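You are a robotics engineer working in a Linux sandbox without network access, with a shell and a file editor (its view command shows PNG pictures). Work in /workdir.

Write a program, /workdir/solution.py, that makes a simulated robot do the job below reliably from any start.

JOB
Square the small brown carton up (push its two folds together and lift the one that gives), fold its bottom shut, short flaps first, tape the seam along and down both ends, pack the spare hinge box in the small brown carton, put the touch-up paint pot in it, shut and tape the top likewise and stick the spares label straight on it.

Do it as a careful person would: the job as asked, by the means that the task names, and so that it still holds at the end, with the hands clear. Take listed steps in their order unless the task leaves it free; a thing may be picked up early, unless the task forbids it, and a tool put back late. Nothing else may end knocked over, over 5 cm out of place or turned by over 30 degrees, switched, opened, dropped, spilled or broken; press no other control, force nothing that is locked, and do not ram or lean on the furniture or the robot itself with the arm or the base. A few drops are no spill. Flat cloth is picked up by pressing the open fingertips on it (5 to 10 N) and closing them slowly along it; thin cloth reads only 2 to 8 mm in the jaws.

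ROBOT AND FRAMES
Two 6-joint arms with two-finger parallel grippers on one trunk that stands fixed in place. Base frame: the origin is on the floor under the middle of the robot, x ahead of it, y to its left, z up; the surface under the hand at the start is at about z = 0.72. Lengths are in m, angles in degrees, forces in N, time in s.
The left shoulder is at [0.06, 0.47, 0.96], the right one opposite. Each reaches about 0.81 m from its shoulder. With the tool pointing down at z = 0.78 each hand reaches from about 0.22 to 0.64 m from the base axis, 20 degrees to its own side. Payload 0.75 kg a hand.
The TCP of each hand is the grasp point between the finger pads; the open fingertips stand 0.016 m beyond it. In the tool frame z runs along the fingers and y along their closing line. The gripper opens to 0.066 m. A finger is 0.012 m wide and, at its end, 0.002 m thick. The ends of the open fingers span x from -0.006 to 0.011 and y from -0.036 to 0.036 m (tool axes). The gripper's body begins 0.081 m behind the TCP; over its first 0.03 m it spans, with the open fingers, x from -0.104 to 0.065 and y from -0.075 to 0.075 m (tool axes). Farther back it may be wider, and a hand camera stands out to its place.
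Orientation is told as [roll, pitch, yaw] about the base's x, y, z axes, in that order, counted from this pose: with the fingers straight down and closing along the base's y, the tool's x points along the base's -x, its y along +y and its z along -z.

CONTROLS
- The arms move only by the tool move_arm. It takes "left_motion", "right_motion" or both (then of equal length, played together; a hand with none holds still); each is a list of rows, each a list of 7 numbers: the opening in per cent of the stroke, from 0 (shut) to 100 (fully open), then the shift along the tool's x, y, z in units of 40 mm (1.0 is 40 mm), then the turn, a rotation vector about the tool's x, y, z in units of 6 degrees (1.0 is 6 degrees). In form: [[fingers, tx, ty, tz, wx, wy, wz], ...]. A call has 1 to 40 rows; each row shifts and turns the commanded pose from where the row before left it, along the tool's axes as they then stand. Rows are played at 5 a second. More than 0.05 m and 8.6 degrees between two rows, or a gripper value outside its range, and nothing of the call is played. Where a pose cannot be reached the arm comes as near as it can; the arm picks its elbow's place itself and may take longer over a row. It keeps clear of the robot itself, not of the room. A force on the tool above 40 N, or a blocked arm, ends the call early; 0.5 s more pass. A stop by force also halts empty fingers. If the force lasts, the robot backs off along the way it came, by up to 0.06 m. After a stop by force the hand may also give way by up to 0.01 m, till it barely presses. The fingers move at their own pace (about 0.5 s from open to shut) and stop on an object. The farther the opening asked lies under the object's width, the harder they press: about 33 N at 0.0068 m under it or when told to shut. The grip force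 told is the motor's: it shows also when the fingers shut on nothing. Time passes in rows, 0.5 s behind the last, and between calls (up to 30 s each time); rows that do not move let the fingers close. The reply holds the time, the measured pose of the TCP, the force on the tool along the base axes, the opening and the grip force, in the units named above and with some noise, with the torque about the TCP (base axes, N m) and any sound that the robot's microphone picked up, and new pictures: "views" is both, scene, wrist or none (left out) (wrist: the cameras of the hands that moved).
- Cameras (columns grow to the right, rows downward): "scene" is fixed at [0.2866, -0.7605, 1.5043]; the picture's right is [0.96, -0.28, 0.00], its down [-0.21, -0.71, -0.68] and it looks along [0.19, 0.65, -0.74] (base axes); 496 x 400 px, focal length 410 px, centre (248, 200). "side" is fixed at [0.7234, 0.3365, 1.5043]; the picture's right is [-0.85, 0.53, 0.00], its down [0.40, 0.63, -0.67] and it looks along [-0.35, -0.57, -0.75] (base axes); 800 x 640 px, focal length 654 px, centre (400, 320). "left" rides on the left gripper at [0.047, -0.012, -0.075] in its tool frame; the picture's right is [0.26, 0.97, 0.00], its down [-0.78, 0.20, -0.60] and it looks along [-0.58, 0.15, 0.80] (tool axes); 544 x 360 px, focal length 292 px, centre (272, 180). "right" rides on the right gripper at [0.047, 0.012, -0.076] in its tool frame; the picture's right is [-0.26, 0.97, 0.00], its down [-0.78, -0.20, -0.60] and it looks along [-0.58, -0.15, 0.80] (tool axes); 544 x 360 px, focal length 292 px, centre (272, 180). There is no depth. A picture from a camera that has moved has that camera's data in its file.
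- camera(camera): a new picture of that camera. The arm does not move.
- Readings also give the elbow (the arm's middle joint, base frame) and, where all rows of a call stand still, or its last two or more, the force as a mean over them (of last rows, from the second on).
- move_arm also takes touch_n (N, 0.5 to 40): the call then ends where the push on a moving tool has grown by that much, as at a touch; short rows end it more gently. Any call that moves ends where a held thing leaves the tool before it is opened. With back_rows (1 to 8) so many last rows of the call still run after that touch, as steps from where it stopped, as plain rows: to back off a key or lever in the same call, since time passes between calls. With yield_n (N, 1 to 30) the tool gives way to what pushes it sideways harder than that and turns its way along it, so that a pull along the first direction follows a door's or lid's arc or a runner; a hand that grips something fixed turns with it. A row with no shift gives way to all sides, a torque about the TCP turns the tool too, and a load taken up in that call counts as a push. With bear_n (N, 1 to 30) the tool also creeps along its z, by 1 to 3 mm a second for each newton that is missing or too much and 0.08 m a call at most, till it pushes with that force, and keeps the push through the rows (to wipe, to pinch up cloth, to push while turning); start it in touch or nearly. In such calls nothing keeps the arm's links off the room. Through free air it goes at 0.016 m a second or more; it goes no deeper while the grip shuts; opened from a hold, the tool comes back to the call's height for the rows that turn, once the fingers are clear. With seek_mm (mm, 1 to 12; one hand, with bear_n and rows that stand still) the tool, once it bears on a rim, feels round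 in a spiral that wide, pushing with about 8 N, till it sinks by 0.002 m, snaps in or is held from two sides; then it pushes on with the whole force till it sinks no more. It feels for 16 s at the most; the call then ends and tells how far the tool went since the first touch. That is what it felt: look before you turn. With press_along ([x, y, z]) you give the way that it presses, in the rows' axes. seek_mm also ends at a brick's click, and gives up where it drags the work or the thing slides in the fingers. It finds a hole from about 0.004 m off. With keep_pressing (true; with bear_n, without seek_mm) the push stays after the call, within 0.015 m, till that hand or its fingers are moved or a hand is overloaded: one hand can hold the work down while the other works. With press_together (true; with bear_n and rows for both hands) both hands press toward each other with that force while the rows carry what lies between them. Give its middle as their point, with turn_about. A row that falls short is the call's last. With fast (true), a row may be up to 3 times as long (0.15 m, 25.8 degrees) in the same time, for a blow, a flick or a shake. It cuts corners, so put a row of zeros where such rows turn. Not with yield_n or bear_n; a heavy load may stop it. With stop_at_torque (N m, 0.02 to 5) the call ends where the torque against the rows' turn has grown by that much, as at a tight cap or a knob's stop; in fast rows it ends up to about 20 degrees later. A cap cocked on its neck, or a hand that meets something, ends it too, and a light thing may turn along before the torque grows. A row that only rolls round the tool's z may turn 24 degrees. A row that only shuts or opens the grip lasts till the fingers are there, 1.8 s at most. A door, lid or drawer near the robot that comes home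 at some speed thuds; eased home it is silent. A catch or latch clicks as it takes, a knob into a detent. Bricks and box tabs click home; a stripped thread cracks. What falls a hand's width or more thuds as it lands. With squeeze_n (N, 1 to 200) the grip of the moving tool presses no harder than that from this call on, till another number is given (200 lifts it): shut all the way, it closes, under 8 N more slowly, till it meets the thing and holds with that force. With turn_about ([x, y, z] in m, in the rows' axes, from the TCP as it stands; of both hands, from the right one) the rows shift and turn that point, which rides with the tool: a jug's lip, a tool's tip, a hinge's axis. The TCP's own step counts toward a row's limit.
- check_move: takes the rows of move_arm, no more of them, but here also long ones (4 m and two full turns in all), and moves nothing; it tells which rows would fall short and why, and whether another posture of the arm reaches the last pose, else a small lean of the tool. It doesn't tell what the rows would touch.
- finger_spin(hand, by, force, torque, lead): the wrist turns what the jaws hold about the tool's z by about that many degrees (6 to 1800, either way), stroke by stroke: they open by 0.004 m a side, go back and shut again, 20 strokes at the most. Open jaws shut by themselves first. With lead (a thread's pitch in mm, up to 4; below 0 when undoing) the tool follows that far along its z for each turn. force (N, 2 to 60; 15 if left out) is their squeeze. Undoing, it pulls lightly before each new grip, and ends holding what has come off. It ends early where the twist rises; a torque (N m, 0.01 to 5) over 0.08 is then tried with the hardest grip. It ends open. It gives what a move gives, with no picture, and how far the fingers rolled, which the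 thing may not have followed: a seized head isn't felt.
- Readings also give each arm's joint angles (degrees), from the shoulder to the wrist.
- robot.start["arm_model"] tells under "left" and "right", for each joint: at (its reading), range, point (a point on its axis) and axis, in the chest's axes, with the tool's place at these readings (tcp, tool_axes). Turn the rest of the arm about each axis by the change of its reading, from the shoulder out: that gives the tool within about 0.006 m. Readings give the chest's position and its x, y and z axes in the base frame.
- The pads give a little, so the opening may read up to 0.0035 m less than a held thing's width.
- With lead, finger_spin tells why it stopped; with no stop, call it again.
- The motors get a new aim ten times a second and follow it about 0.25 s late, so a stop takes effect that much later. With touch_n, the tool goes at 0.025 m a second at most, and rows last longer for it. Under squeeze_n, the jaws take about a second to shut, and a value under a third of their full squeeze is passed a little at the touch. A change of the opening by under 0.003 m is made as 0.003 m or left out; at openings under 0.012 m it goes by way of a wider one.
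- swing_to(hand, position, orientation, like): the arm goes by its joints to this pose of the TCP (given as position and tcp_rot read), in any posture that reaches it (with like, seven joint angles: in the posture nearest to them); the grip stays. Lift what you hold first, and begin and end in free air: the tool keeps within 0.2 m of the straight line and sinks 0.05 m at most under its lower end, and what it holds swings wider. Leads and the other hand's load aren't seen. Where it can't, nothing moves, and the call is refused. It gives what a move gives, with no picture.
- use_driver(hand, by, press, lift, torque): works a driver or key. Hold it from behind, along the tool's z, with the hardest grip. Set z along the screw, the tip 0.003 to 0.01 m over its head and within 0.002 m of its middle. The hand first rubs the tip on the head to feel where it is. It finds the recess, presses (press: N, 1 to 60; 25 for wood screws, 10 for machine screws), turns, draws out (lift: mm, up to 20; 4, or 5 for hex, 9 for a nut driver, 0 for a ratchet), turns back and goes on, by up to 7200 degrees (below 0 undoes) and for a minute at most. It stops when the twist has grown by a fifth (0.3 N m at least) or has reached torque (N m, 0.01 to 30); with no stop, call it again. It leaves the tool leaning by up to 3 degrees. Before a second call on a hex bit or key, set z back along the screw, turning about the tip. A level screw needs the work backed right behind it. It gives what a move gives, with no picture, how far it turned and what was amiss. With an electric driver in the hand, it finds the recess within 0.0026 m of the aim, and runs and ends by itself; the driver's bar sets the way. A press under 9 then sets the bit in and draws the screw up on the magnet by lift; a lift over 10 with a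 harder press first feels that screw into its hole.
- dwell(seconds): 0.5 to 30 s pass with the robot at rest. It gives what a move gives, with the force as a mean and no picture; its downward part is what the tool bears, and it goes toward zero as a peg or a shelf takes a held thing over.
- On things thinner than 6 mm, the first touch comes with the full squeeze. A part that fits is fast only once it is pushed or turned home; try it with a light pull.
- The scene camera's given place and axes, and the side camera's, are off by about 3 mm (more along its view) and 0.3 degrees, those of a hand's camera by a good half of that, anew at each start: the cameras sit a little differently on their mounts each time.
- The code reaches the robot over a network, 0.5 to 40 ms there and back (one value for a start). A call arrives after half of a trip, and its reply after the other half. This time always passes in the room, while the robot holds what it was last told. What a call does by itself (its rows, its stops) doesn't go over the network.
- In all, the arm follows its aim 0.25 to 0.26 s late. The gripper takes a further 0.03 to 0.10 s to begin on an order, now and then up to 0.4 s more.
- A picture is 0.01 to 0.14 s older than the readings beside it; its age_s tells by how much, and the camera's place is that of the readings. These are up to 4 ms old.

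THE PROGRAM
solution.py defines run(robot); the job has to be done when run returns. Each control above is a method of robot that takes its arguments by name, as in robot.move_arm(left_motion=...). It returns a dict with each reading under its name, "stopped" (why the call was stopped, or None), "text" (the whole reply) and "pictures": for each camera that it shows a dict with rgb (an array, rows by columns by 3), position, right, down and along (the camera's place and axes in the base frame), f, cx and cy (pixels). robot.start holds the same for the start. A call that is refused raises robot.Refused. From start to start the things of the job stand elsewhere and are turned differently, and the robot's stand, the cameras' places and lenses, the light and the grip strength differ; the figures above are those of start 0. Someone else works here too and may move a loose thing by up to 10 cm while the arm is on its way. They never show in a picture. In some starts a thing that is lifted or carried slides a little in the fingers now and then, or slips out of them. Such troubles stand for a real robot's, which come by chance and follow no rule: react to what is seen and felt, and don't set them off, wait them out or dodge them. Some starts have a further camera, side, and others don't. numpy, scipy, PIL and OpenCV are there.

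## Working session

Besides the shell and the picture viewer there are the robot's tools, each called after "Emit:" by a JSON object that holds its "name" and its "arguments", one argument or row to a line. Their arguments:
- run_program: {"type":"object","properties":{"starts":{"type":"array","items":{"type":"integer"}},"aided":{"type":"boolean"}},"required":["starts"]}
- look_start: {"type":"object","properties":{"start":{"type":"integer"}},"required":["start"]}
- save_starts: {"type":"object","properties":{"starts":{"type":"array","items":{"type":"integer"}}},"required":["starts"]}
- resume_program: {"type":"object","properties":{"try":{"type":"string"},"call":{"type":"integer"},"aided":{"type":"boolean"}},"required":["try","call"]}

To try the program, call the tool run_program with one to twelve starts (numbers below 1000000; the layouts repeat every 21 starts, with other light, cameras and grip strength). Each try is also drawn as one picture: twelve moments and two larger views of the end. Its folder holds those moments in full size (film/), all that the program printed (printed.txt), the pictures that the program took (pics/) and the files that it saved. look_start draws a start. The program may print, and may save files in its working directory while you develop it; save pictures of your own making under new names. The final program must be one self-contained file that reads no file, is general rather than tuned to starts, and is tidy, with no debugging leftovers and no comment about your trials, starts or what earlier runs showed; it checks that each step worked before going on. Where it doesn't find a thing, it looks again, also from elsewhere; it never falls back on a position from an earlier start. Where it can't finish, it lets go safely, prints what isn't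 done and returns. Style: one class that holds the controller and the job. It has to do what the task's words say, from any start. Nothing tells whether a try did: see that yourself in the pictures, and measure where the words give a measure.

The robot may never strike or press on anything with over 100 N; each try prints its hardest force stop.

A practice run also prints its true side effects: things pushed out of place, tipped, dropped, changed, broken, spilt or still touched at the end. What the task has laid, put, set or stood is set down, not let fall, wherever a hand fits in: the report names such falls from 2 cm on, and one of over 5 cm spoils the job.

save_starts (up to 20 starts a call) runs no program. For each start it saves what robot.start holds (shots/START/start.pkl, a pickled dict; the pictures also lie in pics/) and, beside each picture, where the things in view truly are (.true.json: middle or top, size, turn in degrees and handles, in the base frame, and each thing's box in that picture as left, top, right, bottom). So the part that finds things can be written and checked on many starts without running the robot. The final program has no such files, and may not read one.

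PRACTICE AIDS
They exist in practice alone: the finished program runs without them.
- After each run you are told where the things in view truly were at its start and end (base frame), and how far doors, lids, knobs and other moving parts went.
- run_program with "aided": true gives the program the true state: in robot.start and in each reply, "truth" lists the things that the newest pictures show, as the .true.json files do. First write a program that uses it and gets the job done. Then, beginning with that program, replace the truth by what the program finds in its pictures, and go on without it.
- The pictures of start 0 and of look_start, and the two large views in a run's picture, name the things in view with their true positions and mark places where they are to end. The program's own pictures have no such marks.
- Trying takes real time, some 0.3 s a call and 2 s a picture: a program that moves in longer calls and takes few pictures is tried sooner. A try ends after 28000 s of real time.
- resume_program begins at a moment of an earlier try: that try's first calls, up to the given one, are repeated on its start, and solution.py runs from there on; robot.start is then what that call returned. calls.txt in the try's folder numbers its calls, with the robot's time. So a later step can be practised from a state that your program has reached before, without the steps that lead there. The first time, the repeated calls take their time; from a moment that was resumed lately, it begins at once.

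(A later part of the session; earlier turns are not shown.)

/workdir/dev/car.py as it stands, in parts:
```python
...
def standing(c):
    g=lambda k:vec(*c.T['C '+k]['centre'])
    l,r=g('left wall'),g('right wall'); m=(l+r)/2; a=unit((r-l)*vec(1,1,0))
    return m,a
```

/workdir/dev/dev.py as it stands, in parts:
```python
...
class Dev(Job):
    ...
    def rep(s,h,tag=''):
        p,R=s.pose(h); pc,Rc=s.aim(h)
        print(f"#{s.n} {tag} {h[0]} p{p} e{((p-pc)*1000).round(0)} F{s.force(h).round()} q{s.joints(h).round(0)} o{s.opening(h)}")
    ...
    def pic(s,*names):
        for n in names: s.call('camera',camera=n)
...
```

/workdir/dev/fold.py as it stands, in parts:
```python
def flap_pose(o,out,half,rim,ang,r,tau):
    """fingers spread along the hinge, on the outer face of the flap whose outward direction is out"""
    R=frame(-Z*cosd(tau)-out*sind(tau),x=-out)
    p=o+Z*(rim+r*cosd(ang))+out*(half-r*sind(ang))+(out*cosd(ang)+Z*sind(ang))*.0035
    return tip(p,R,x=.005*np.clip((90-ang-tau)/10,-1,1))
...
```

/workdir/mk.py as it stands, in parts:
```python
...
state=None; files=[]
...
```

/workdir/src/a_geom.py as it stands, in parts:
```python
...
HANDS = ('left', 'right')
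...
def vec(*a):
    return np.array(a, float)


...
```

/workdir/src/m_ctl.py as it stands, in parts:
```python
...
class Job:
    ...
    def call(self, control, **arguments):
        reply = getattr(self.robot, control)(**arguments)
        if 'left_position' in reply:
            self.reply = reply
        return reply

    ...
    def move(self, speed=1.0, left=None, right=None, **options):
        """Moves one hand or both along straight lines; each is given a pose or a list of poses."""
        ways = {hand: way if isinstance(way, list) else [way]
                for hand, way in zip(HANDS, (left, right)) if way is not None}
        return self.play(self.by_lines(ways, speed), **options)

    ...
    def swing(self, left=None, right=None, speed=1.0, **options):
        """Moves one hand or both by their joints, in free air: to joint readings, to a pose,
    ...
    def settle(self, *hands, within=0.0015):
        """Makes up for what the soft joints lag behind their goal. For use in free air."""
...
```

```bash
cd /workdir && cat src/a_geom.py src/b_cam.py src/m_ctl.py
```

```text
"""Make up, pack, tape and label the small brown carton with two arms."""
import itertools

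import cv2
import numpy as np
from scipy import ndimage
from scipy.optimize import least_squares
from scipy.spatial.transform import Rotation

HANDS = ('left', 'right')
X, Y, Z = np.eye(3)
TABLE = 0.72


# ---------------------------------------------------------------- geometry

def vec(*a):
    return np.array(a, float)


def norm(v):
    return float(np.linalg.norm(v))


def unit(v):
    v = np.asarray(v, float)
    return v / np.linalg.norm(v)


def cosd(a):
    return np.cos(np.radians(a))


def sind(a):
    return np.sin(np.radians(a))


def wrap(a, period=360.0):
    return (a + period / 2) % period - period / 2


def heading(v):
    return float(np.degrees(np.arctan2(v[1], v[0])))


def rotvec(v):
    """Rotation matrix of a rotation vector in radians."""
    return cv2.Rodrigues(np.asarray(v, float))[0]


def rot(axis, degrees):
    return rotvec(axis * (np.radians(degrees) / norm(axis)))


def log_rot(R):
    return Rotation.from_matrix(R).as_rotvec()


def angle_between(Ra, Rb):
    return float(np.degrees(np.arccos(np.clip((np.sum(Ra * Rb) - 1) / 2, -1, 1))))


def frame(z, x=None, y=None):
    """Axes with the given z, and x or y as near to the given direction as can be."""
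    z = unit(z)
    if y is None:
        x = unit(np.asarray(x, float) - z * np.dot(x, z))
        return np.column_stack([x, np.cross(z, x), z])
    y = unit(np.asarray(y, float) - z * np.dot(y, z))
    return np.column_stack([np.cross(y, z), y, z])


# -------------------------------------------------------------------- arms

DOWN = np.diag([-1.0, 1.0, -1.0])
SHOULDER = {'left': vec(0.06, 0.47, 0.96), 'right': vec(0.06, -0.47, 0.96)}
JOINT_SIGN = {'left': vec(-1, 1, 1, -1, 1, -1), 'right': vec(1, 1, 1, 1, 1, 1)}
JOINT_LOW = vec(-175, -104, 2, -175, -105, -175)
JOINT_HIGH = vec(175, 70, 178, 175, 126, 175)
UPPER_ARM = vec(0.0595, 0, 0.3)
FOREARM = 0.3
WRIST_TO_TCP = 0.1998
TIP = 0.016
CAMERA_MOUNT = {
    'left': (vec(0.0468, -0.0124, -0.0753), frame([-0.577, 0.153, 0.802], x=[0.256, 0.967, 0])),
    'right': (vec(0.0468, 0.0124, -0.0757), frame([-0.577, -0.153, 0.802], x=[-0.256, 0.967, 0])),
}


def links(hand, q, error=None):
    """TCP, tool axes, elbow and wrist at the joint readings q.

    error: joint offsets (degrees), shift (mm) and tilt (degrees) of the arm's foot, link lengths (mm).
    """
    shoulder, upper, forearm, R = SHOULDER[hand], UPPER_ARM, FOREARM, np.eye(3)
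    if error is not None:
        q = q + error[:6]
        shoulder = shoulder + error[6:9] * 1e-3
        R = rotvec(np.radians([error[9], error[10], 0]))
        upper, forearm = upper + vec(error[11], 0, error[12]) * 1e-3, forearm + error[13] * 1e-3
    q = np.asarray(q, float) * JOINT_SIGN[hand]
    R = R @ rot(Z, q[0]) @ rot(Y, q[1])
    elbow = shoulder + R @ upper
    R = R @ rot(Y, q[2])
    wrist = elbow + R[:, 2] * forearm
    R = R @ rot(Z, q[3]) @ rot(Y, q[4]) @ rot(Z, q[5])
    return wrist + R[:, 2] * WRIST_TO_TCP, R, elbow, wrist


def fk(hand, q, error=None):
    return links(hand, q, error)[:2]


def corrected(hand, q, error, p, R):
    """The true pose of something on the tool that the motors read as (p, R)."""
    (p_read, R_read), (p_true, R_true) = fk(hand, q), fk(hand, q, error)
    turn = R_true @ R_read.T
    return p_true + turn @ (p - p_read), turn @ R


def ik_all(hand, p, R):
    """Both wrist postures for a pose (elbow up); none where it is out of reach."""
    w = p - R[:, 2] * WRIST_TO_TCP - SHOULDER[hand]
    upper = norm(UPPER_ARM)
    lean = np.degrees(np.arctan2(UPPER_ARM[0], UPPER_ARM[2]))
    c = (w @ w - upper ** 2 - FOREARM ** 2) / (2 * upper * FOREARM)
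    if abs(c) > 1:
        return []
    bend = np.degrees(np.arccos(c))
    q1, q3 = heading(w), bend + lean
    q2 = np.degrees(np.arctan2(np.hypot(w[0], w[1]), w[2])
                    - np.arctan2(FOREARM * sind(bend), upper + FOREARM * cosd(bend))) - lean
    M = (rot(Z, q1) @ rot(Y, q2 + q3)).T @ R
    q5 = np.degrees(np.arccos(np.clip(M[2, 2], -1, 1)))
    q4, q6 = heading(M[:, 2]), heading([-M[2, 0], M[2, 1]])
    return [vec(q1, q2, q3, q4, q5, q6) * JOINT_SIGN[hand],
            vec(q1, q2, q3, wrap(q4 + 180), -q5, wrap(q6 + 180)) * JOINT_SIGN[hand]]


def ik(hand, p, R, near, error):
    """The joint readings, in the posture nearest to near, that truly bring the tool to a pose; or None."""
    aim_p, aim_R, q = p, R, near + error[:6]
    for _ in range(3):
        choices = ik_all(hand, aim_p, aim_R)
        if not choices:
            return None
        q = min(choices, key=lambda c: np.abs(c - q).sum())
        got_p, got_R = fk(hand, q - error[:6], error)
        aim_p, aim_R = aim_p + p - got_p, R @ got_R.T @ aim_R
    return q - error[:6]


def joint_torques(hand, q, force, point):
    """The torques with which the joints exert a force at a point given in the tool's axes."""
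    def place(angles):
        p, R = fk(hand, angles)
        return p + R @ point
    here = place(q)
    return np.array([(place(q + e * 0.01) - here) @ force for e in np.eye(6)]) / np.radians(0.01)


def joint_margin(q):
    return min((q - JOINT_LOW).min(), (JOINT_HIGH - q).min())


# ----------------------------------------------------------------- cameras

# Where the open fingers lie in the right hand's picture, in units of the focal length from its centre.
FINGER_SHADOWS = [[(-0.3, -0.19), (-0.26, -0.06), (-0.4, 0.9), (-1.3, 0.9), (-1.3, 0.3)],
                  [(0.27, -0.36), (1.3, -0.3), (1.3, 0.9), (0.85, 0.9), (0.27, -0.2)]]


def project(view, points):
    """Pixel coordinates (pixel centres at whole numbers) of base-frame points."""
    d = (np.asarray(points, float) - view['p']) @ view['R']
    return d[..., :2] / np.maximum(d[..., 2:], 1e-3) * view['f'] + view['c']


def rays(view, pixels):
    d = (np.asarray(pixels, float) - view['c']) / view['f']
    return np.concatenate([d, np.ones_like(d[..., :1])], -1) @ view['R'].T


def on_level(view, pixels, z):
    """Where the rays through these pixels meet the height z."""
    d = rays(view, pixels)
    return view['p'] + d * (z - view['p'][2]) / np.minimum(d[..., 2:], -1e-3)


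def make_view(name, picture, q=None):
    """A picture with its camera's data, the joint readings and the mask of what the fingers leave free."""
    rgb = np.ascontiguousarray(picture['rgb'])
    view = dict(name=name, rgb=rgb, q=q, f=picture['f'], c=vec(picture['cx'], picture['cy']) - 0.5,
                p0=np.array(picture['position'], float), R0=frame(picture['along'], x=picture['right']),
                free=np.ones(rgb.shape[:2], np.uint8))
    view['p'], view['R'] = view['p0'], view['R0']
    if name in HANDS:
        mirror = vec(1 if name == 'right' else -1, 1)
        for shadow in FINGER_SHADOWS:
            cv2.fillPoly(view['free'], [np.int32(np.array(shadow) * mirror * view['f'] + view['c'])], 0)
    return view


def camera_pose(view, error):
    """A camera's true pose, given its mounting error and, for a hand's camera, the arm's errors."""
    p, R = view['p0'], view['R0']
    if view['q'] is not None:
        p, R = corrected(view['name'], view['q'], error[6:], p, R)
    return p + R @ error[:3] * 1e-3, R @ rotvec(np.radians(error[3:6]))


def features(view):
    if 'features' not in view:
        grey = cv2.cvtColor(view['rgb'], cv2.COLOR_RGB2GRAY)
        grey = cv2.createCLAHE(2.0, (4, 4)).apply(cv2.GaussianBlur(grey, (0, 0), 0.6))
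        sift = cv2.SIFT_create(1500, contrastThreshold=0.02, enable_precise_upscale=True)
        points, descriptors = sift.detectAndCompute(grey, view['free'])
        if descriptors is None:
            points, descriptors = [], np.zeros((0, 128), np.float32)
        view['features'] = (np.array([k.pt for k in points]).reshape(-1, 2),
                            np.sqrt(descriptors / (descriptors.sum(1, keepdims=True) + 1e-6)))
    return view['features']


def epipolar_error(a, b, da, db):
    """How far, in pixels, rays da from view a and db from view b miss each other."""
    base = b['p'] - a['p']
    na, nb = np.cross(base, da), np.cross(base, db)
    spread = (np.sum((na @ b['R'][:, :2]) ** 2, -1) / b['f'] ** 2
              + np.sum((nb @ a['R'][:, :2]) ** 2, -1) / a['f'] ** 2)
    return np.sum(na * db, -1) / np.sqrt(spread + 1e-18)


def match(a, b, gate):
    """Pixel pairs that look alike in two views and lie within gate pixels of each other's epipolar line."""
    (pa, fa), (pb, fb) = features(a), features(b)
    if min(len(pa), len(pb)) < 3:
        return pa[:0], pb[:0]
    distance = np.sqrt(np.maximum(2 - 2 * fa @ fb.T, 0))
    best = distance.argmin(1)
    two = np.partition(distance, 1, axis=1)[:, :2]
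    keep = (distance.argmin(0)[best] == np.arange(len(pa))) & (two[:, 0] < 0.85 * two[:, 1]) & (two[:, 0] < 0.5)
    pa, pb = pa[keep], pb[best[keep]]
    keep = np.abs(epipolar_error(a, b, rays(a, pa), rays(b, pb))) < gate
    return pa[keep], pb[keep]


def triangulate(a, b, pa, pb):
    da, db = rays(a, pa), rays(b, pb)
    n = np.cross(da, db)
    base, area = b['p'] - a['p'], np.sum(n * n, -1) + 1e-12
    ta, tb = np.sum(np.cross(base, db) * n, -1) / area, np.sum(np.cross(base, da) * n, -1) / area
    return (a['p'] + da * ta[:, None] + b['p'] + db * tb[:, None]) / 2, np.minimum(ta, tb)


# ------------------------------------------------------------ the controller

# Spread of the unknowns: camera mount (mm, degrees), then the arm's errors as links() takes them.
ARM_SPREAD = vec(*[1.7] * 3, *[0.17] * 3, 1.2, 0.6, 0.8, 3, 2, 3, 3, 3, 2, 0.25, 0.25, 1.5, 1.5, 1.5)
ERROR_SPREAD = {'left': ARM_SPREAD, 'right': ARM_SPREAD, 'scene': vec(3, 3, 6, 0.3, 0.3, 0.3)}
# The joints come to rest this far from their aim: always the same way (sag), and against their motion.
SAG = {'left': vec(0, 0.45, 0.15, 0, 0.1, 0), 'right': vec(0, 0.45, 0.15, 0, 0.1, 0)}
STIFFNESS = vec(1.0, 3.2, 3.2, 1.0, 1.0, 1.0)
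FRICTION = vec(0.03, 0.65, 0.5, 0.35, 0.22, 0.18)
SURVEY = {
    'left': [(63, 16, 94, -14, 58, 2), (64, 10, 81, -21, 83, -8), (22, 40, 45, 23, 110, -53),
             (29, -16, 104, 4, 72, -68), (-4, 1, 122, 79, 85, 6), (-2, 22, 83, 75, 94, 41),
             (53, 2, 106, 4, 30, 128), (52, 12, 98, 0, 72, 40)],
    'right': [(43, -15, 108, -2, 70, 91), (31, -16, 138, 48, 33, 27), (-25, 27, 75, 72, 105, 56),
              (-49, -15, 124, 61, 102, 10), (31, 47, 40, -5, 109, -29), (54, -3, 114, -55, 94, -40),
              (-17, -33, 121, 2, 68, -97), (0, -8, 112, 0, 78, -5)],
}
OPEN, SHUT = 100.0, 0.0


class Job:
    """Controller and job. Poses are true poses (p, R) in the base frame; the arms' errors are calibrated out."""

    def __init__(self, robot):
        self.robot = robot
        self.reply = robot.start
        self.error = {name: np.zeros(len(spread)) for name, spread in ERROR_SPREAD.items()}
        self.grip = {hand: OPEN for hand in HANDS}
        self.command, self.goal, self.trim, self.way, self.press = {}, {}, {}, {}, {}
        self.load = {hand: (0.0, np.zeros(3)) for hand in HANDS}
        for hand in HANDS:
            self.start_from_reading(hand)

    # ----- readings

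    def call(self, control, **arguments):
        reply = getattr(self.robot, control)(**arguments)
        if 'left_position' in reply:
            self.reply = reply
        return reply

    def joints(self, hand):
        return np.delete(np.array(self.reply[hand + '_joint angles'], float), 2)

    def read_pose(self, hand):
        turn = Rotation.from_euler('xyz', self.reply[hand + '_tcp_rot'], degrees=True).as_matrix()
        return np.array(self.reply[hand + '_position'], float), turn @ DOWN

    def pose(self, hand):
        """Where the tool truly is."""
        return corrected(hand, self.joints(hand), self.error[hand][6:], *self.read_pose(hand))

    def aim(self, hand):
        """Where the tool was last sent."""
        return fk(hand, self.goal[hand], self.error[hand][6:])

    def opening(self, hand):
        return self.reply[hand + '_opening']

    def force(self, hand):
        return np.array(self.reply[hand + '_wrist_force'], float)

    def start_from_reading(self, hand):
        self.command[hand] = self.read_pose(hand)
        self.goal[hand] = self.joints(hand)
        self.trim[hand] = np.zeros(6)
        self.way[hand] = np.zeros(6)
        self.press[hand] = np.zeros(3)

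    # ----- motion

    def solve(self, hand, pose, near=None):
        q = ik(hand, pose[0], pose[1], self.goal[hand] if near is None else near, self.error[hand][6:])
        if q is None or joint_margin(q) < 1:
            raise RuntimeError(f'the {hand} hand cannot reach {np.round(pose[0], 3)} {q if q is None else q.round()}')
        return q

    def room(self, hand, q, poses):
        """How freely, in degrees, the joints go from q through these poses; below 0 where they cannot."""
        at, room = fk(hand, q, self.error[hand][6:]), joint_margin(q)
        for pose in poses:
            for between in self.line(at, pose, self.steps(at, pose, 1.0)):
                new = ik(hand, *between, q, self.error[hand][6:])
                if new is None:
                    return -99
                room, q = min(room, joint_margin(new), 60 - np.abs(new - q).max()), new
            at = pose
        return room

    def posture(self, hand, poses):
        """Joint readings for the first pose, in a wrist posture that lasts through the others."""
        choices = [ik(hand, *poses[0], q, self.error[hand][6:]) for q in ik_all(hand, *poses[0])]
        choices = [(self.room(hand, q, poses[1:]), q) for q in choices if q is not None]
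        if not choices or max(room for room, q in choices) < 1:
            raise RuntimeError(f'the {hand} hand cannot reach {np.round(poses[0][0], 3)} {[(round(r), q.round()) for r, q in choices]}')
        return max(choices, key=lambda c: min(c[0], 15) - np.abs(c[1] - self.goal[hand]).max() / 30)[1]

    @staticmethod
    def line(a, b, n):
        turn = log_rot(a[1].T @ b[1])
        return [(a[0] + (b[0] - a[0]) * k / n, a[1] @ rotvec(turn * k / n)) for k in range(1, n + 1)]

    @staticmethod
    def steps(a, b, speed):
        """How many rows the way from pose a to pose b takes; at speed 1 a row is 30 mm or 6.5 degrees."""
        return max(1, int(np.ceil(max(norm(b[0] - a[0]) / 0.03, angle_between(a[1], b[1]) / 6.5) / speed - 1e-3)))

    def by_joints(self, hand, q_from, q_to, speed=1.0):
        poses = [fk(hand, q_from + (q_to - q_from) * k / 8) for k in range(9)]
        pace = max(max(norm(b[0] - a[0]) / 0.03, angle_between(a[1], b[1]) / 6.5) for a, b in zip(poses, poses[1:]))
        n = max(1, int(np.ceil(max(pace * 8, np.abs(q_to - q_from).max() / 10) / speed)))
        return [q_from + (q_to - q_from) * k / n for k in range(1, n + 1)]

    def by_lines(self, ways, speed=1.0):
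        """Joint rows along straight lines through the poses of ways {hand: poses}, the hands in step."""
        rows = {hand: [] for hand in ways}
        at = {hand: self.aim(hand) for hand in ways}
        for leg in range(max(len(poses) for poses in ways.values())):
            to = {hand: poses[min(leg, len(poses) - 1)] for hand, poses in ways.items()}
            n = max(self.steps(at[hand], to[hand], speed) for hand in ways)
            for hand in ways:
                for pose in self.line(at[hand], to[hand], n):
                    last = rows[hand][-1] if rows[hand] else self.goal[hand]
                    q = self.solve(hand, pose, last)
                    if np.abs(q - last).max() > 75:
                        raise RuntimeError(f'the {hand} wrist would flip over at {np.round(pose[0], 3)}')
                    rows[hand].append(q)
            at = to
        return rows

    def lead(self, hand, q, press):
        """How far the soft joints must be aimed ahead to bear their load and to press (N, tool axes)."""
        weight, centre = self.load[hand]
        torques = np.zeros(6)
        if weight:
            torques += joint_torques(hand, q, Z * weight, centre)
        if press.any():
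            torques += joint_torques(hand, q, fk(hand, q)[1] @ press, Z * TIP)
        return torques / STIFFNESS - SAG[hand] + self.trim[hand]

    def play(self, rows, grip=None, press=None, rest=0, **options):
        """Plays joint rows {hand: [q]}, aiming ahead of sag and friction. Tells whether they all ran.

        press {hand: force in the tool's axes} is reached over the first rows and lasts till it is changed.
        """
        self.grip.update(grip or {})
        before = dict(self.press)
        self.press.update(press or {})
        count = max(len(qs) for qs in rows.values()) + rest
        motions, states = {}, {}
        for hand, qs in rows.items():
            (p0, R0), q0, way = self.command[hand], self.goal[hand], self.way[hand]
            motions[hand], states[hand] = [], []
            for k, q in enumerate(list(qs) + [qs[-1] if len(qs) else q0] * (count - len(qs))):
                way = np.clip(way + (q - q0) / 0.3, -1, 1)
                force = before[hand] + (self.press[hand] - before[hand]) * min(1, (k + 1) / min(count, 4))
                p, R = fk(hand, q + self.lead(hand, q, force) + FRICTION * way) if len(qs) else (p0, R0)
                shift, turn = R0.T @ (p - p0), np.degrees(log_rot(R0.T @ R))
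                shift, turn = shift * min(1, 0.049 / (norm(shift) + 1e-9)), turn * min(1, 8.5 / (norm(turn) + 1e-9))
                motions[hand].append([self.grip[hand], *(shift / 0.04).tolist(), *(turn / 6).tolist()])
                p0, R0, q0 = p0 + R0 @ shift, R0 @ rotvec(np.radians(turn)), q
                states[hand].append(((p0, R0), q0, way))
        for first in range(0, count, 40):
            last = min(first + 40, count) - 1
            for hand in rows:
                self.command[hand], self.goal[hand], self.way[hand] = states[hand][last]
            reply = self.call('move_arm', **{hand + '_motion': motions[hand][first:last + 1] for hand in rows},
                              **options)
            if reply['stopped'] or 'out of reach' in reply['text']:
                for hand in rows:
                    self.start_from_reading(hand)
                return False
        return True

    def move(self, speed=1.0, left=None, right=None, **options):
        """Moves one hand or both along straight lines; each is given a pose or a list of poses."""
        ways = {hand: way if isinstance(way, list) else [way]
                for hand, way in zip(HANDS, (left, right)) if way is not None}
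        return self.play(self.by_lines(ways, speed), **options)

    def shift(self, hand, step, speed=1.0, **options):
        p, R = self.aim(hand)
        return self.move(speed, **{hand: (p + step, R)}, **options)

    def swing(self, left=None, right=None, speed=1.0, **options):
        """Moves one hand or both by their joints, in free air: to joint readings, to a pose,
        or to the first of a list of poses that are to follow."""
        rows = {}
        for hand, to in zip(HANDS, (left, right)):
            if to is not None:
                self.trim[hand] = np.zeros(6)
                q = to if isinstance(to, np.ndarray) else self.posture(hand, to if isinstance(to, list) else [to])
                rows[hand] = self.by_joints(hand, self.goal[hand], q, speed)
        return self.play(rows, **options)

    def settle(self, *hands, within=0.0015):
        """Makes up for what the soft joints lag behind their goal. For use in free air."""
        for _ in range(3):
            off = [hand for hand in hands if norm(self.pose(hand)[0] - self.aim(hand)[0]) > within
                   or angle_between(self.pose(hand)[1], self.aim(hand)[1]) > 1.0]
            if not off:
                break
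            for hand in off:
                lag = np.clip(self.goal[hand] - self.joints(hand), -2, 2)
                lag[np.abs(lag) < 0.08] = 0
                self.trim[hand] = np.clip(self.trim[hand] + 0.9 * lag, -2, 2)
                self.way[hand] = np.clip(self.way[hand] + lag / 0.3, -1, 1)
            self.play({hand: [self.goal[hand]] for hand in off}, rest=1)

    def fingers(self, left=None, right=None, **options):
        grip = {hand: value for hand, value in zip(HANDS, (left, right)) if value is not None}
        self.play({hand: [] for hand in grip}, grip=grip, rest=3, **options)

    # ----- cameras

    def placed(self, view):
        view['p'], view['R'] = camera_pose(view, self.error[view['name']])
        return view

    def look(self, name):
        picture = self.call('camera', camera=name)['pictures'][name]
        return self.placed(make_view(name, picture, self.joints(name) if name in HANDS else None))

    def survey(self):
        """Pictures of the table from many postures of both arms."""
        views = []
        for k, (left, right) in enumerate(zip(SURVEY['left'], SURVEY['right'])):
            self.swing(vec(*left), vec(*right), speed=1.2, rest=2)
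            views += [self.look(hand) for hand in HANDS]
            if k == 3:
                views.append(self.look('scene'))
        return views

    def calibrate(self, views, extra=None):
        """Finds the errors of the arms and cameras that make the pictures agree with each other.

        extra() may give further residuals, in units of their spread, that depend on the views' poses.
        """
        names = list(ERROR_SPREAD)
        spread = np.concatenate([ERROR_SPREAD[name] for name in names])
        cuts = np.cumsum([len(ERROR_SPREAD[name]) for name in names])[:-1]
        pairs = [(a, b, *match(a, b, 6 if extra else 50)) for a, b in itertools.combinations(views, 2)]
        pairs = [pair for pair in pairs if len(pair[2]) >= 6]

        def residuals(x):
            self.error = dict(zip(names, np.split(x, cuts)))
            for view in views:
                self.placed(view)
            misses = [epipolar_error(a, b, rays(a, pa), rays(b, pb)) for a, b, pa, pb in pairs]
            return np.concatenate(misses + [extra() if extra else []])

        x = np.concatenate([self.error[name] for name in names])
        for scale in (1, 1) if extra else (20, 10, 5, 2.5, 1.5, 1, 1):
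            r = residuals(x)
            jacobian = np.array([(residuals(x + e * 1e-3) - r) / 1e-3 for e in np.eye(len(x))]).T
            step = np.zeros(len(x))
            for _ in range(8):
                weight = 1 / (1 + ((r + jacobian @ step) / scale) ** 2) ** 2 / max(scale, 1.5) ** 2
                step = -np.linalg.solve(jacobian.T @ (jacobian * weight[:, None]) + np.diag(spread ** -2.0),
                                        jacobian.T @ (weight * r) + x / spread ** 2)
            x = x + step
        return int(np.sum(np.abs(residuals(x)) < 1.5))
```

```bash
cd /workdir && cat dev/dev.py dev/gun.py dev/car.py dev/e17.py dev/e18.py mk.py dry.py
```

```text
import pickle, base64, traceback, copy
np.set_printoptions(precision=3,suppress=True,linewidth=200)
class Dev(Job):
    def __init__(s,robot):
        s.T={}; s.n=0; s.states={}; s.log=[]
        Job.__init__(s,robot)
        if STATE: s.__dict__.update(pickle.loads(base64.b64decode(STATE)))
        s.truth(robot.start)
    def truth(s,r):
        for t in r.get('truth') or []: s.T[t['name'].replace('small brown carton','C')]=t
    def snap(s): s.states[s.n]=pickle.dumps({k:v for k,v in s.__dict__.items() if k not in('robot','reply','states','views','log')})
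    def call(s,control,**kw):
        r=Job.call(s,control,**kw); s.n+=1; s.truth(r)
        if r['stopped']: print(f'#{s.n} STOP',r['stopped'][:90])
        for l in r['text'].split('\n'):
            if l.split(':')[0] not in KNOWN and not l.startswith(('left_','right_','stopped')) and 'joints allow' not in l: print(f'#{s.n} TEXT',l[:200])
        if control=='move_arm' and not r['stopped']: s.log.append({h:(s.command[h],s.joints(h),s.force(h),r[h+'_torque'],s.way[h]) for h in HANDS})
        s.snap(); return r
    def play(s,*a,**k):
        ok=Job.play(s,*a,**k); s.snap(); return ok
    def rep(s,h,tag=''):
        p,R=s.pose(h); pc,Rc=s.aim(h)
        print(f"#{s.n} {tag} {h[0]} p{p} e{((p-pc)*1000).round(0)} F{s.force(h).round()} q{s.joints(h).round(0)} o{s.opening(h)}")
    def state(s,tag=''):
        T=s.T; g=lambda k:(lambda v:'-' if v is None else str(round(v)))(T.get(k,{}).get('now'))
        c=T.get('C',{})
        print(f"#{s.n} {tag} C{c.get('centre')} yaw {c.get('yaw')} tilt {c.get('tilt')} wall {g('C left wall')} botLRFB",*[g(f'C {a} bottom flap') for a in('left','right','front','back')],'top',*[g(f'C {a} top flap') for a in('left','right','front','back')])
    def pic(s,*names):
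        for n in names: s.call('camera',camera=n)
    def cal(s):
        s.views=s.survey(); n=s.calibrate(s.views); print('cal',n,*[s.error[h][6:].round(1) for h in HANDS]); s.snap()
KNOWN={'stops so far','time_s','chest position','chest axes','taken'}
def run(robot):
    c=Dev(robot)
    try: experiment(c)
    except Exception as e: print('ERROR',[f'{f.name}:{f.lineno}' for f in traceback.extract_tb(e.__traceback__)[1:]],repr(e))
    pickle.dump(c.states,open('states.pkl','wb')); pickle.dump(c.log,open('log.pkl','wb'))
ROLLER=vec(.141,-.05,0); GRASP=vec(-.062,-.018,-.002); GAM=30
GT=frame([sind(GAM),0,-cosd(GAM)],y=[0,1,0])
def gunR(travel,beta):
    t=unit(travel); u=-t*cosd(beta)-Z*sind(beta); v=-t*sind(beta)+Z*cosd(beta)
    return np.column_stack([u,v,np.cross(u,v)])
def gun_tool(roller,Rg): return roller+Rg@(GRASP-ROLLER),Rg@GT
def gstate(c,tag=''):
    g=c.T['red tape gun']; ce=vec(*g['centre']); hd=vec(*g['handles'][0])
    p,R=c.pose('right'); Rg=R@GT.T; o=p-Rg@GRASP
    print(f"#{c.n} {tag} gun ce{(Rg.T@(ce-o)*1000).round()} he{(Rg.T@(hd-o-Rg@vec(-.094,-.017,0))*1000).round()} roller{o+Rg@ROLLER} low {g['foot_top_z'][0]} F{c.force('right').round()} T{c.reply['right_torque']}")
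def pick_gun(c):
    g=c.T['red tape gun']; o=vec(*g['centre']); Rg=rot(Z,g['yaw'])
    p=o+Rg@GRASP; R=Rg@GT
    c.swing(right=(p+vec(0,0,.10),R),grip={'right':80}); c.move(.6,right=(p,R)); c.settle('right'); c.rep('right')
    c.fingers(right=SHUT); gstate(c)
    c.shift('right',Z*.15,.6); c.rep('right'); gstate(c)
def gun_true(c,h='right'):
    """gun pose in tool frame from truth"""
    g=c.T['red tape gun']; ce=vec(*g['centre']); hd=vec(*g['handles'][0])
    p,R=c.pose(h); v=R[:,1]*c.__dict__.get('gsign',1)
    u=unit(ce-hd-v*.017); v=unit(v-u*(u@v)); Rg=np.column_stack([u,v,np.cross(u,v)])
    c.ginh=(R.T@(ce-p),R.T@Rg); return ce,Rg
def gtool(c,roller,Rg):
    o,G=c.ginh; R=Rg@G.T
    return roller-Rg@ROLLER-R@o,R
def groller(c,h='right'):
    p,R=c.pose(h); o,G=c.ginh
    return p+R@(o+G@ROLLER)
def lookat(hand,eye,target,up=Z):
    """tool pose that puts the hand camera at eye looking at target"""
    cp,cR=CAMERA_MOUNT[hand]
    Rc=frame(target-eye,y=-up); R=Rc@cR.T
    return eye-R@cp,R
def spy(c,hand,eye,target,low=.80):
    """joints that put the hand camera at eye looking at target, any roll, wrist high"""
    best=None
    for a in range(0,360,15):
        z=unit(target-eye); up=rot(z,a)@(Z if abs(z[2])<.95 else X)
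        p,R=lookat(hand,eye,target,up)
        try: q=c.posture(hand,[(p,R)])
        except RuntimeError: continue
        pts=[p+R@vec(*v) for v in((0,.036,.016),(0,-.036,.016),(-.104,0,-.081),(.065,0,-.081),(0,.075,-.081),(0,-.075,-.081),(0,0,-.2))]
        if min(v[2] for v in pts)<low: continue
        s=-R[2,2]+min(joint_margin(q),20)/40
        if best is None or s>best[0]: best=s,q
    if best is None: raise RuntimeError('no spy pose')
    return best[1]
def cframe(c):
    C=c.T['C']; o=vec(*C['centre']); o[2]=.72
    Rc=rot(Z,C['yaw']+90); return o,Rc
def tip(p,R,y=0,x=0): return p-R@vec(x,y,TIP),R
def square(c,last=92):
    o,Rc=cframe(c); P=lambda x,y,z:o+Rc@vec(x,y,z)
    RL=lambda t:Rc@frame([0,-sind(t),-cosd(t)],x=[0,-1,0])
    RR=lambda t:Rc@frame([0,sind(t),-cosd(t)],x=[-1,0,0])   # y axis = +y/up: outer finger is -y
    L=lambda y,z,t:tip(P(0,y,z),RL(t),x=.006)
    Rt=lambda y,z,t:tip(P(0,y,z),RR(t),y=-.034)
    c.swing(left=L(.15,.12,8),right=Rt(-.31,.12,30),grip={'left':SHUT,'right':OPEN})
    c.move(left=L(.14,.015,8),right=Rt(-.305,.015,30)); c.settle('left','right')
    c.move(.3,left=L(.135,.002,8),right=Rt(-.30,.002,30)); c.rep('left'); c.rep('right')
    c.move(.2,left=L(.121,.002,8),right=Rt(-.278,.002,30)); c.rep('left'); c.rep('right'); c.state()
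    def both(a):
        r=np.interp(a,[0,30,60,90],[.158,.15,.135,.125]); s=np.interp(a,[50,90],[0,.07]); tl=np.interp(a,[50,90],[8,22]); tr=np.interp(a,[20,90],[30,45])
        return L(.121-s*cosd(a)+.002*(s>0),.002+s*sind(a),tl),Rt(-.12-r*cosd(a)-.002*sind(a),.002+r*sind(a),tr)
    for a0,a1 in((0,15),(15,30),(30,60),(60,last)):
        w=[both(a) for a in np.linspace(a0,a1,5)[1:]]
        c.move(.5,left=[x[0] for x in w],right=[x[1] for x in w]); c.rep('left'); c.rep('right'); c.state(a1)
    c.pic('side')
def brief(c,tag):
    T=c.T; C=T['C']; e=lambda h:((c.pose(h)[0]-c.aim(h)[0])*1000).round()
    print(f"#{c.n} {tag} C{C['centre']} yaw{C['yaw']} tilt{C['tilt']} wall {T['C left wall']['now']} L{e('left')}{c.force('left').round()} R{e('right')}{c.force('right').round()}")
def cpose(c):
    """true middle of the tube and axes: ex (toward left wall), ey (front->back), ez (bottom->top)"""
    g=lambda k:vec(*c.T['C '+k]['centre'])
    l,r=g('left wall'),g('right wall'); m=(l+r)/2
    ex=unit(l-r); ez=-vec(*c.T['C back wall']['axis']); ez=unit(ez-ex*(ez@ex)); ey=unit(g('back wall')-m); ey=unit(ey-ex*(ey@ex)-ez*(ey@ez))
    return m,ex,ey,ez
def pinch_poses(m,a,hw,l,lam,xs=(1,1)):
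    out={}
    for h,s,f in zip(HANDS,(1,-1),xs):
        R=frame(-s*a*cosd(lam)+l*sind(lam),x=l*f); out[h]=tip(m+s*a*hw,R,x=.005*f)
    return out
def carried(P,m,m2,Rot): return {h:(m2+Rot@(p-m),Rot@R) for h,(p,R) in P.items()}
def hold(c,P,a,F): c.move(left=P['left'],right=P['right'],press={h:P[h][1].T@(-s*a*F) for h,s in zip(HANDS,(1,-1))},rest=3)
def rel(c,tag):
    m,ex,ey,ez=cpose(c); out=[]; nx=np.cross(ey,ez)
    for h,n in zip(HANDS,('left','right')):
        p,R=c.pose(h); w=vec(*c.T[f'C {n} wall']['centre']); t=p+R[:,2]*TIP-w
        out.append((np.array([t@nx,t@ey,t@ez,R[:,1]@nx*.066])*1000).round())
    print(f'#{c.n}',tag,*out,'wall',c.T['C left wall']['now'],'tilt',c.T['C']['tilt'],*[((c.pose(h)[0]-c.aim(h)[0])*1000).round() for h in HANDS],*[c.force(h).round() for h in HANDS])
def standing(c):
    g=lambda k:vec(*c.T['C '+k]['centre'])
    l,r=g('left wall'),g('right wall'); m=(l+r)/2; a=unit((r-l)*vec(1,1,0))
    return m,a
def experiment(c):
    m,ex,ey,ez=cpose(c)
    g=m+ey*.012
    P=pinch_poses(g,ex,.1235,ez,8,(-1,-1)); A=pinch_poses(g,ex,.15,ez,8,(-1,-1))
    up=lambda P,d:{h:(p+Z*d,R) for h,(p,R) in P.items()}
    yaw=heading(ex)-90
    W=[up(P,.05)]+[carried(P,m,m+vec(-.04,-.04,.11),rot(Z,-yaw*min(1,a/30))@rot(ex,a)) for a in(15,30,40,44,48,55,65,90)]
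    c.swing(**{h:[up(A,.12)[h],A[h],P[h]]+[w[h] for w in W] for h in HANDS},grip={'left':OPEN,'right':OPEN})
    c.move(**A); c.settle(*HANDS); c.move(.3,**P)
    hold(c,P,ex,8); rel(c,'held')
    for w in W:
        c.move(.4,**w); rel(c,'roll')
        if abs(c.T['C left wall']['now']-89)>20: break
def experiment(c):
    m,ex,ey,ez=cpose(c); P={h:c.aim(h) for h in HANDS}
    E=carried(P,m,vec(.35,-.05,.856),np.eye(3))
    c.move(.4,**E); c.move(.3,**{h:(p+Y*s*.03,R) for s,(h,(p,R)) in zip((1,-1),E.items())},press={h:np.zeros(3) for h in HANDS}); c.state('down')
    c.move(**{h:(p+vec(0,s*.08,.2),R) for s,(h,(p,R)) in zip((1,-1),E.items())})
    m,a=standing(c); o=vec(m[0],m[1],.72); b=np.cross(Z,a)
    G={'left':(o-a*.1215+b*.0+Z*.25,frame(-Z*cosd(10)-b*sind(10),x=-b)),'right':(o+a*.1215-b*.02+Z*.25,frame(-Z*cosd(30)+b*sind(30),x=-b))}
    turn=-heading(a); end=vec(.39,-.05,.72)
    W=[carried(G,o,o+(end-o)*f+Z*.008,rot(Z,turn*f)) for f in np.linspace(0,1,7)]+[carried(G,o,end,rot(Z,turn))]
    back=lambda P,d:{h:(p-R[:,2]*d,R) for h,(p,R) in P.items()}
    U={h:(p+Z*.05,rot(b,-20*(h=='left'))@R) for h,(p,R) in G.items()}
    c.swing(**{h:[U[h],G[h]]+[w[h] for w in W] for h in HANDS},grip={'left':OPEN,'right':OPEN})
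    c.move(.6,**G); c.settle(*HANDS); c.fingers(SHUT,SHUT); c.state('grip'); c.pic('side')
    c.move(.5,**{h:[w[h] for w in W] for h in HANDS}); c.state('turned'); c.fingers(OPEN,OPEN); c.state('open')
    c.move(.6,**back(W[-1],.06)); c.swing(left=(vec(.3,.25,1.05),DOWN))
    m,a=standing(c); print(m,a); o=vec(m[0],m[1],.72); b=np.cross(Z,a)
    def F(s,ang,r=.05):
        R=frame(-Z*cosd(10)+b*sind(10),x=-b)
        return tip(o+Z*(.183+r*cosd(ang))+s*a*(.12-r*sind(ang))+(s*a*cosd(ang)+Z*sind(ang))*.005,R)
    c.swing(right=[(F(-1,-20)[0]+Z*.06,F(-1,0)[1]),F(-1,-20),F(-1,130)],grip={'right':SHUT})
    c.move(.6,right=F(-1,-20,.06))
    for t in(45,90,110,130,145):
        c.move(.5,right=[F(-1,t-20),F(-1,t-10),F(-1,t)]); c.state(t)
        if t>=90:
            c.move(.5,right=[F(-1,t-20),F(-1,t-45),F(-1,t-70)]); c.state('  released')
    c.pic('side')
#!/usr/bin/env python3
"""mk.py exp1.py [exp2.py ...] [@try:call]  -> solution.py (dev build)"""
import sys,glob,pickle,base64
src=''.join(open(f).read() for f in sorted(glob.glob('/workdir/src/[a-y]_*.py')))
state=None; files=[]
for a in sys.argv[1:]:
    if a[0]=='@':
        t,n=a[1:].split(':'); d=glob.glob(f'/workdir/runs/{t}*')[0]
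        state=base64.b64encode(pickle.load(open(d+'/states.pkl','rb'))[int(n)]).decode(); print(d)
    else: files.append(a)
out=src+f'\nSTATE={state!r}\n'+open('/workdir/dev/dev.py').read()+''.join(open(f).read() for f in files)
compile(out,'solution.py','exec'); open('/workdir/solution.py','w').write(out)
#!/usr/bin/env python3
"""dry.py [start] : run solution.py against a kinematic stand-in (no physics) to catch reach errors"""
import sys,pickle,base64,os,numpy as np,importlib.util,glob,json
from scipy.spatial.transform import Rotation
sp=importlib.util.spec_from_file_location('sol','/workdir/solution.py'); S=importlib.util.module_from_spec(sp); sp.loader.exec_module(S)
os.chdir('/workdir/tmp')
class R:
    class Refused(Exception): pass
    def __init__(s):
        i=int(sys.argv[1]) if len(sys.argv)>1 else 10
        st=pickle.load(open(f'/workdir/shots/{i}/start.pkl','rb')); s.pics=st['pictures']; s.g={}
        s.q={h:np.delete(np.array(st[h+'_joint angles']),2) for h in S.HANDS}
        T={}
        if getattr(S,'STATE',None):
            d=pickle.loads(base64.b64decode(S.STATE)); s.q={h:d['goal'][h].copy() for h in S.HANDS}; s.cmd=dict(d['command'])
        else:
            s.cmd={h:S.fk(h,s.q[h]) for h in S.HANDS}
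            for f in glob.glob(f'/workdir/shots/{i}/pics/*.true.json'):
                for t in json.load(open(f))['things']: T[t['name']]=t
        s.T=list(T.values()); s.t=0; s.start=s.reply(); s.start['pictures']=s.pics
    def reply(s):
        r=dict(stopped=None,text='time_s: 0',truth=s.T,pictures={},time_s=s.t)
        for h in S.HANDS:
            p,Rm=S.fk(h,s.q[h]); r[h+'_position']=list(p); r[h+'_tcp_rot']=list(Rotation.from_matrix(Rm@S.DOWN).as_euler('xyz',degrees=True))
            r[h+'_joint angles']=list(np.insert(s.q[h],2,0)); r[h+'_opening']=s.g.get(h,.02); r[h+'_wrist_force']=[0,0,0]; r[h+'_torque']=[0,0,0]
        return r
    def move_arm(s,**k):
        for h in S.HANDS:
            for row in k.get(h+'_motion') or []:
                p,Rm=s.cmd[h]; s.cmd[h]=p,Rm=p+Rm@np.array(row[1:4])*.04,Rm@S.rotvec(np.radians(np.array(row[4:])*6))
                c=S.ik_all(h,p,Rm)
                if c: s.q[h]=min(c,key=lambda q:np.abs(q-s.q[h]).sum())+S.SAG[h]
        s.t+=.5+.2*max(len(k.get(h+'_motion') or []) for h in S.HANDS)
        return s.reply()
    def camera(s,camera): r=s.reply(); r['pictures']={camera:s.pics[camera]}; return r
    def dwell(s,seconds): return s.reply()
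if hasattr(S,'Dev'):
    S.Dev.cal=lambda s:s.survey()
    if os.environ.get('V') is None: S.Dev.rep=S.Dev.state=lambda *a,**k:None
S.run(R())
```

View /workdir/start0/pics/000_side.png

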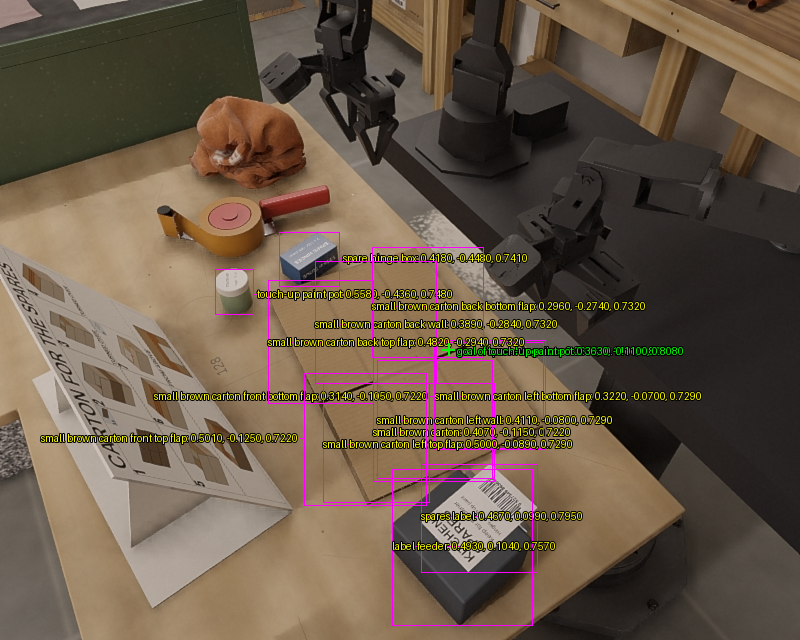

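```bash
cd /workdir && python3 -c "
import json
d=json.load(open('shots/10/pics/000_side.true.json'))
for t in d['things']:
    t=dict(t); t.pop('box',None); print(json.dumps(t)[:330])
"; ls runs | tail -5; ls runs/032_start10 runs/032_start10/pics
```

```text
{"name": "small brown carton", "centre": [0.42, -0.015, 0.722], "size": [0.24, 0.101, 0.004], "yaw": -85.0, "tilt": 0, "foot_top_z": [0.72, 0.723]}
{"name": "spare hinge box", "centre": [0.453, -0.429, 0.741], "size": [0.085, 0.052, 0.042], "yaw": -104.0, "tilt": 0, "foot_top_z": [0.72, 0.762]}
{"name": "small brown carton inside", "top": [0.375, -0.019, 0.808], "size": [0.228, 0.158], "yaw": -85.0}
{"name": "touch-up paint pot", "centre": [0.56, -0.414, 0.748], "size": [0.051, 0.051, 0.056], "yaw": -125.0, "tilt": 0, "foot_top_z": [0.72, 0.776]}
{"name": "spares label", "centre": [0.587, 0.168, 0.795], "size": [0.076, 0.114, 0.0], "yaw": -119.0, "tilt": 0, "foot_top_z": [0.794, 0.796]}
{"name": "small brown carton back wall", "centre": [0.436, -0.184, 0.732], "moves": "turns", "axis": [-1.0, -0.09, 0.0], "pivot": [0.447, -0.303, 0.73], "now": 178.0, "shut_open": [90.0, 0.0]}
{"name": "small brown carton back top flap", "centre": [0.529, -0.175, 0.732], "handles": [[0.564, -0.172, 0.732]], "moves": "turns", "axis": [-0.09, 1.0, 0.0], "pivot": [0.486, -0.179, 0.732], "now": 0.0, "shut_open": [90.0, 0.0]}
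{"name": "small brown carton back bottom flap", "centre": [0.342, -0.192, 0.732], "handles": [[0.311, -0.235, 0.732]], "moves": "turns", "axis": [0.09, -1.0, 0.0], "pivot": [0.385, -0.188, 0.732], "now": 0.0, "shut_open": [90.0, 0.0]}
{"name": "small brown carton left bottom flap", "centre": [0.327, 0.012, 0.729], "handles": [[0.295, -0.018, 0.73]], "moves": "turns", "axis": [0.09, -0.99, 0.03], "pivot": [0.37, 0.016, 0.729], "now": 0.0, "shut_open": [90.0, 0.0]}
{"name": "small brown carton front bottom flap", "centre": [0.326, -0.023, 0.722], "handles": [[0.288, 0.012, 0.722]], "moves": "turns", "axis": [-0.09, 1.0, 0.0], "pivot": [0.369, -0.019, 0.722], "now": 0.0, "shut_open": [90.0, 0.0]}
{"name": "small brown carton left wall", "centre": [0.416, 0.02, 0.729], "moves": "turns", "axis": [-1.0, -0.09, 0.0], "pivot": [0.424, -0.064, 0.73], "now": 2.0, "shut_open": [90.0, 0.0]}
{"name": "red tape gun", "centre": [0.434, -0.557, 0.749], "size": [0.307, 0.125, 0.058], "yaw": -1.0, "tilt": 0, "foot_top_z": [0.72, 0.778], "handles": [[0.341, -0.572, 0.749]]}
{"name": "small brown carton left top flap", "centre": [0.506, 0.029, 0.729], "handles": [[0.541, 0.032, 0.729]], "moves": "turns", "axis": [-0.09, 0.99, -0.03], "pivot": [0.463, 0.025, 0.729], "now": 0.0, "shut_open": [90.0, 0.0]}
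{"name": "carton leaflet", "centre": [0.799, -0.185, 0.853], "size": [0.42, 0.193, 0.265], "yaw": -92.0, "tilt": 0, "foot_top_z": [0.72, 0.985]}
{"name": "small brown carton front top flap", "centre": [0.513, -0.006, 0.722], "handles": [[0.548, -0.002, 0.722]], "moves": "turns", "axis": [0.09, -1.0, 0.0], "pivot": [0.47, -0.01, 0.722], "now": 0.0, "shut_open": [90.0, 0.0]}
028_start10
029_start10
030_start10
031_start10
032_start10
runs/032_start10:
calls.txt
film
film.png
log.pkl
pics
printed.txt
solution.py
states.pkl

runs/032_start10/pics:
123_side.json
123_side.png
142_side.json
142_side.png
```

```bash
cd /workdir && sed -n 85,100p runs/032_start10/calls.txt | cut -c1-150; cat runs/032_start10/printed.txt | head -20 | cut -c1-200
```

```text
85 150.8 s move_arm
86 152.1 s move_arm
87 154.7 s move_arm
88 156.6 s move_arm
89 157.9 s move_arm
90 160.1 s move_arm
91 165.2 s move_arm
92 166.9 s move_arm
93 167.9 s move_arm
94 168.8 s move_arm
95 169.7 s move_arm
96 171.2 s move_arm
97 171.2 s camera
98 178.2 s move_arm
99 179.7 s move_arm
100 181.1 s move_arm
#89 down C[0.254, -0.046, 0.852] yaw -90.0 tilt 89 wall 89 botLRFB 0 1 1 1 top 0 0 0 0
#96 grip C[0.255, -0.046, 0.853] yaw -89.0 tilt 89 wall 88 botLRFB 1 2 1 1 top 0 1 0 0
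#98 turned C[0.39, -0.136, 0.858] yaw 1.0 tilt 89 wall 89 botLRFB -1 0 1 1 top 0 1 0 0
#99 open C[0.387, -0.134, 0.856] yaw 0.0 tilt 90 wall 88 botLRFB -1 0 1 1 top 0 1 0 0
[ 0.39  -0.047  0.856] [1.    0.008 0.   ]
#104 45 C[0.445, -0.129, 0.856] yaw 2.0 tilt 90 wall 88 botLRFB 2 0 1 1 top 0 1 0 0
#105 90 C[0.469, -0.128, 0.856] yaw 3.0 tilt 90 wall 88 botLRFB 2 0 1 1 top 0 1 0 0
#106   released C[0.469, -0.128, 0.856] yaw 4.0 tilt 90 wall 88 botLRFB 2 0 1 1 top 0 1 0 0
#107 110 C[0.47, -0.127, 0.856] yaw 3.0 tilt 90 wall 87 botLRFB 3 0 1 1 top 0 1 -1 1
#108   released C[0.47, -0.127, 0.856] yaw 3.0 tilt 90 wall 87 botLRFB 2 0 1 1 top 0 0 -1 0
#109 130 C[0.47, -0.125, 0.856] yaw 3.0 tilt 90 wall 87 botLRFB 6 0 1 1 top 0 0 -2 2
#110   released C[0.471, -0.126, 0.856] yaw 4.0 tilt 90 wall 87 botLRFB 1 0 1 1 top 0 0 -2 1
#111 145 C[0.459, -0.121, 0.865] yaw 4.0 tilt 90 wall 87 botLRFB 15 0 1 1 top 0 0 -5 5
#112   released C[0.471, -0.126, 0.856] yaw 4.0 tilt 90 wall 87 botLRFB 2 0 1 1 top 0 0 -2 1
```

```bash
cd /workdir && cat > dev/e19.py <<'E'
def experiment(c):
    m,a=standing(c); o=vec(m[0],m[1],.72); b=np.cross(Z,a); print(m,a)
    def S(ang): 
        r=np.interp(ang,[0,60,135],[.068,.06,.05]); tau=np.interp(ang,[0,90,135],[35,25,15])
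        return {h:flap_pose(o,a*s,.12,.183,ang,r,tau) for h,s in zip(HANDS,(-1,1))}
    def go(F,angs,speed=.5): c.move(speed,**{h:[F(t)[h] for t in angs] for h in HANDS})
    up=lambda P,d:{h:(p+Z*d,R) for h,(p,R) in P.items()}
    c.swing(**{h:[up(S(-25),.03)[h],S(-15)[h],S(60)[h],S(135)[h]] for h in HANDS},grip={'left':60,'right':60})
    go(S,[-15]); c.settle(*HANDS); go(S,[0,15,30,45]); c.state(45); c.rep('left'); c.rep('right')
    for t in(90,115,140):
        go(S,np.linspace(t-45,t,4)[1:]); c.state(t); c.rep('left'); c.rep('right')
        if t==140: c.pic('side')
        go(S,np.linspace(t,t-60,5)[1:]); c.state('  released')
    c.move(**up(S(80),.1)); c.call('dwell',seconds=10); c.state('later'); c.pic('side')
E
./mk.py dev/gun.py dev/car.py dev/fold.py dev/e19.py @032:90 && ./dry.py | grep ERR
```

```text
/workdir/runs/032_start10
```

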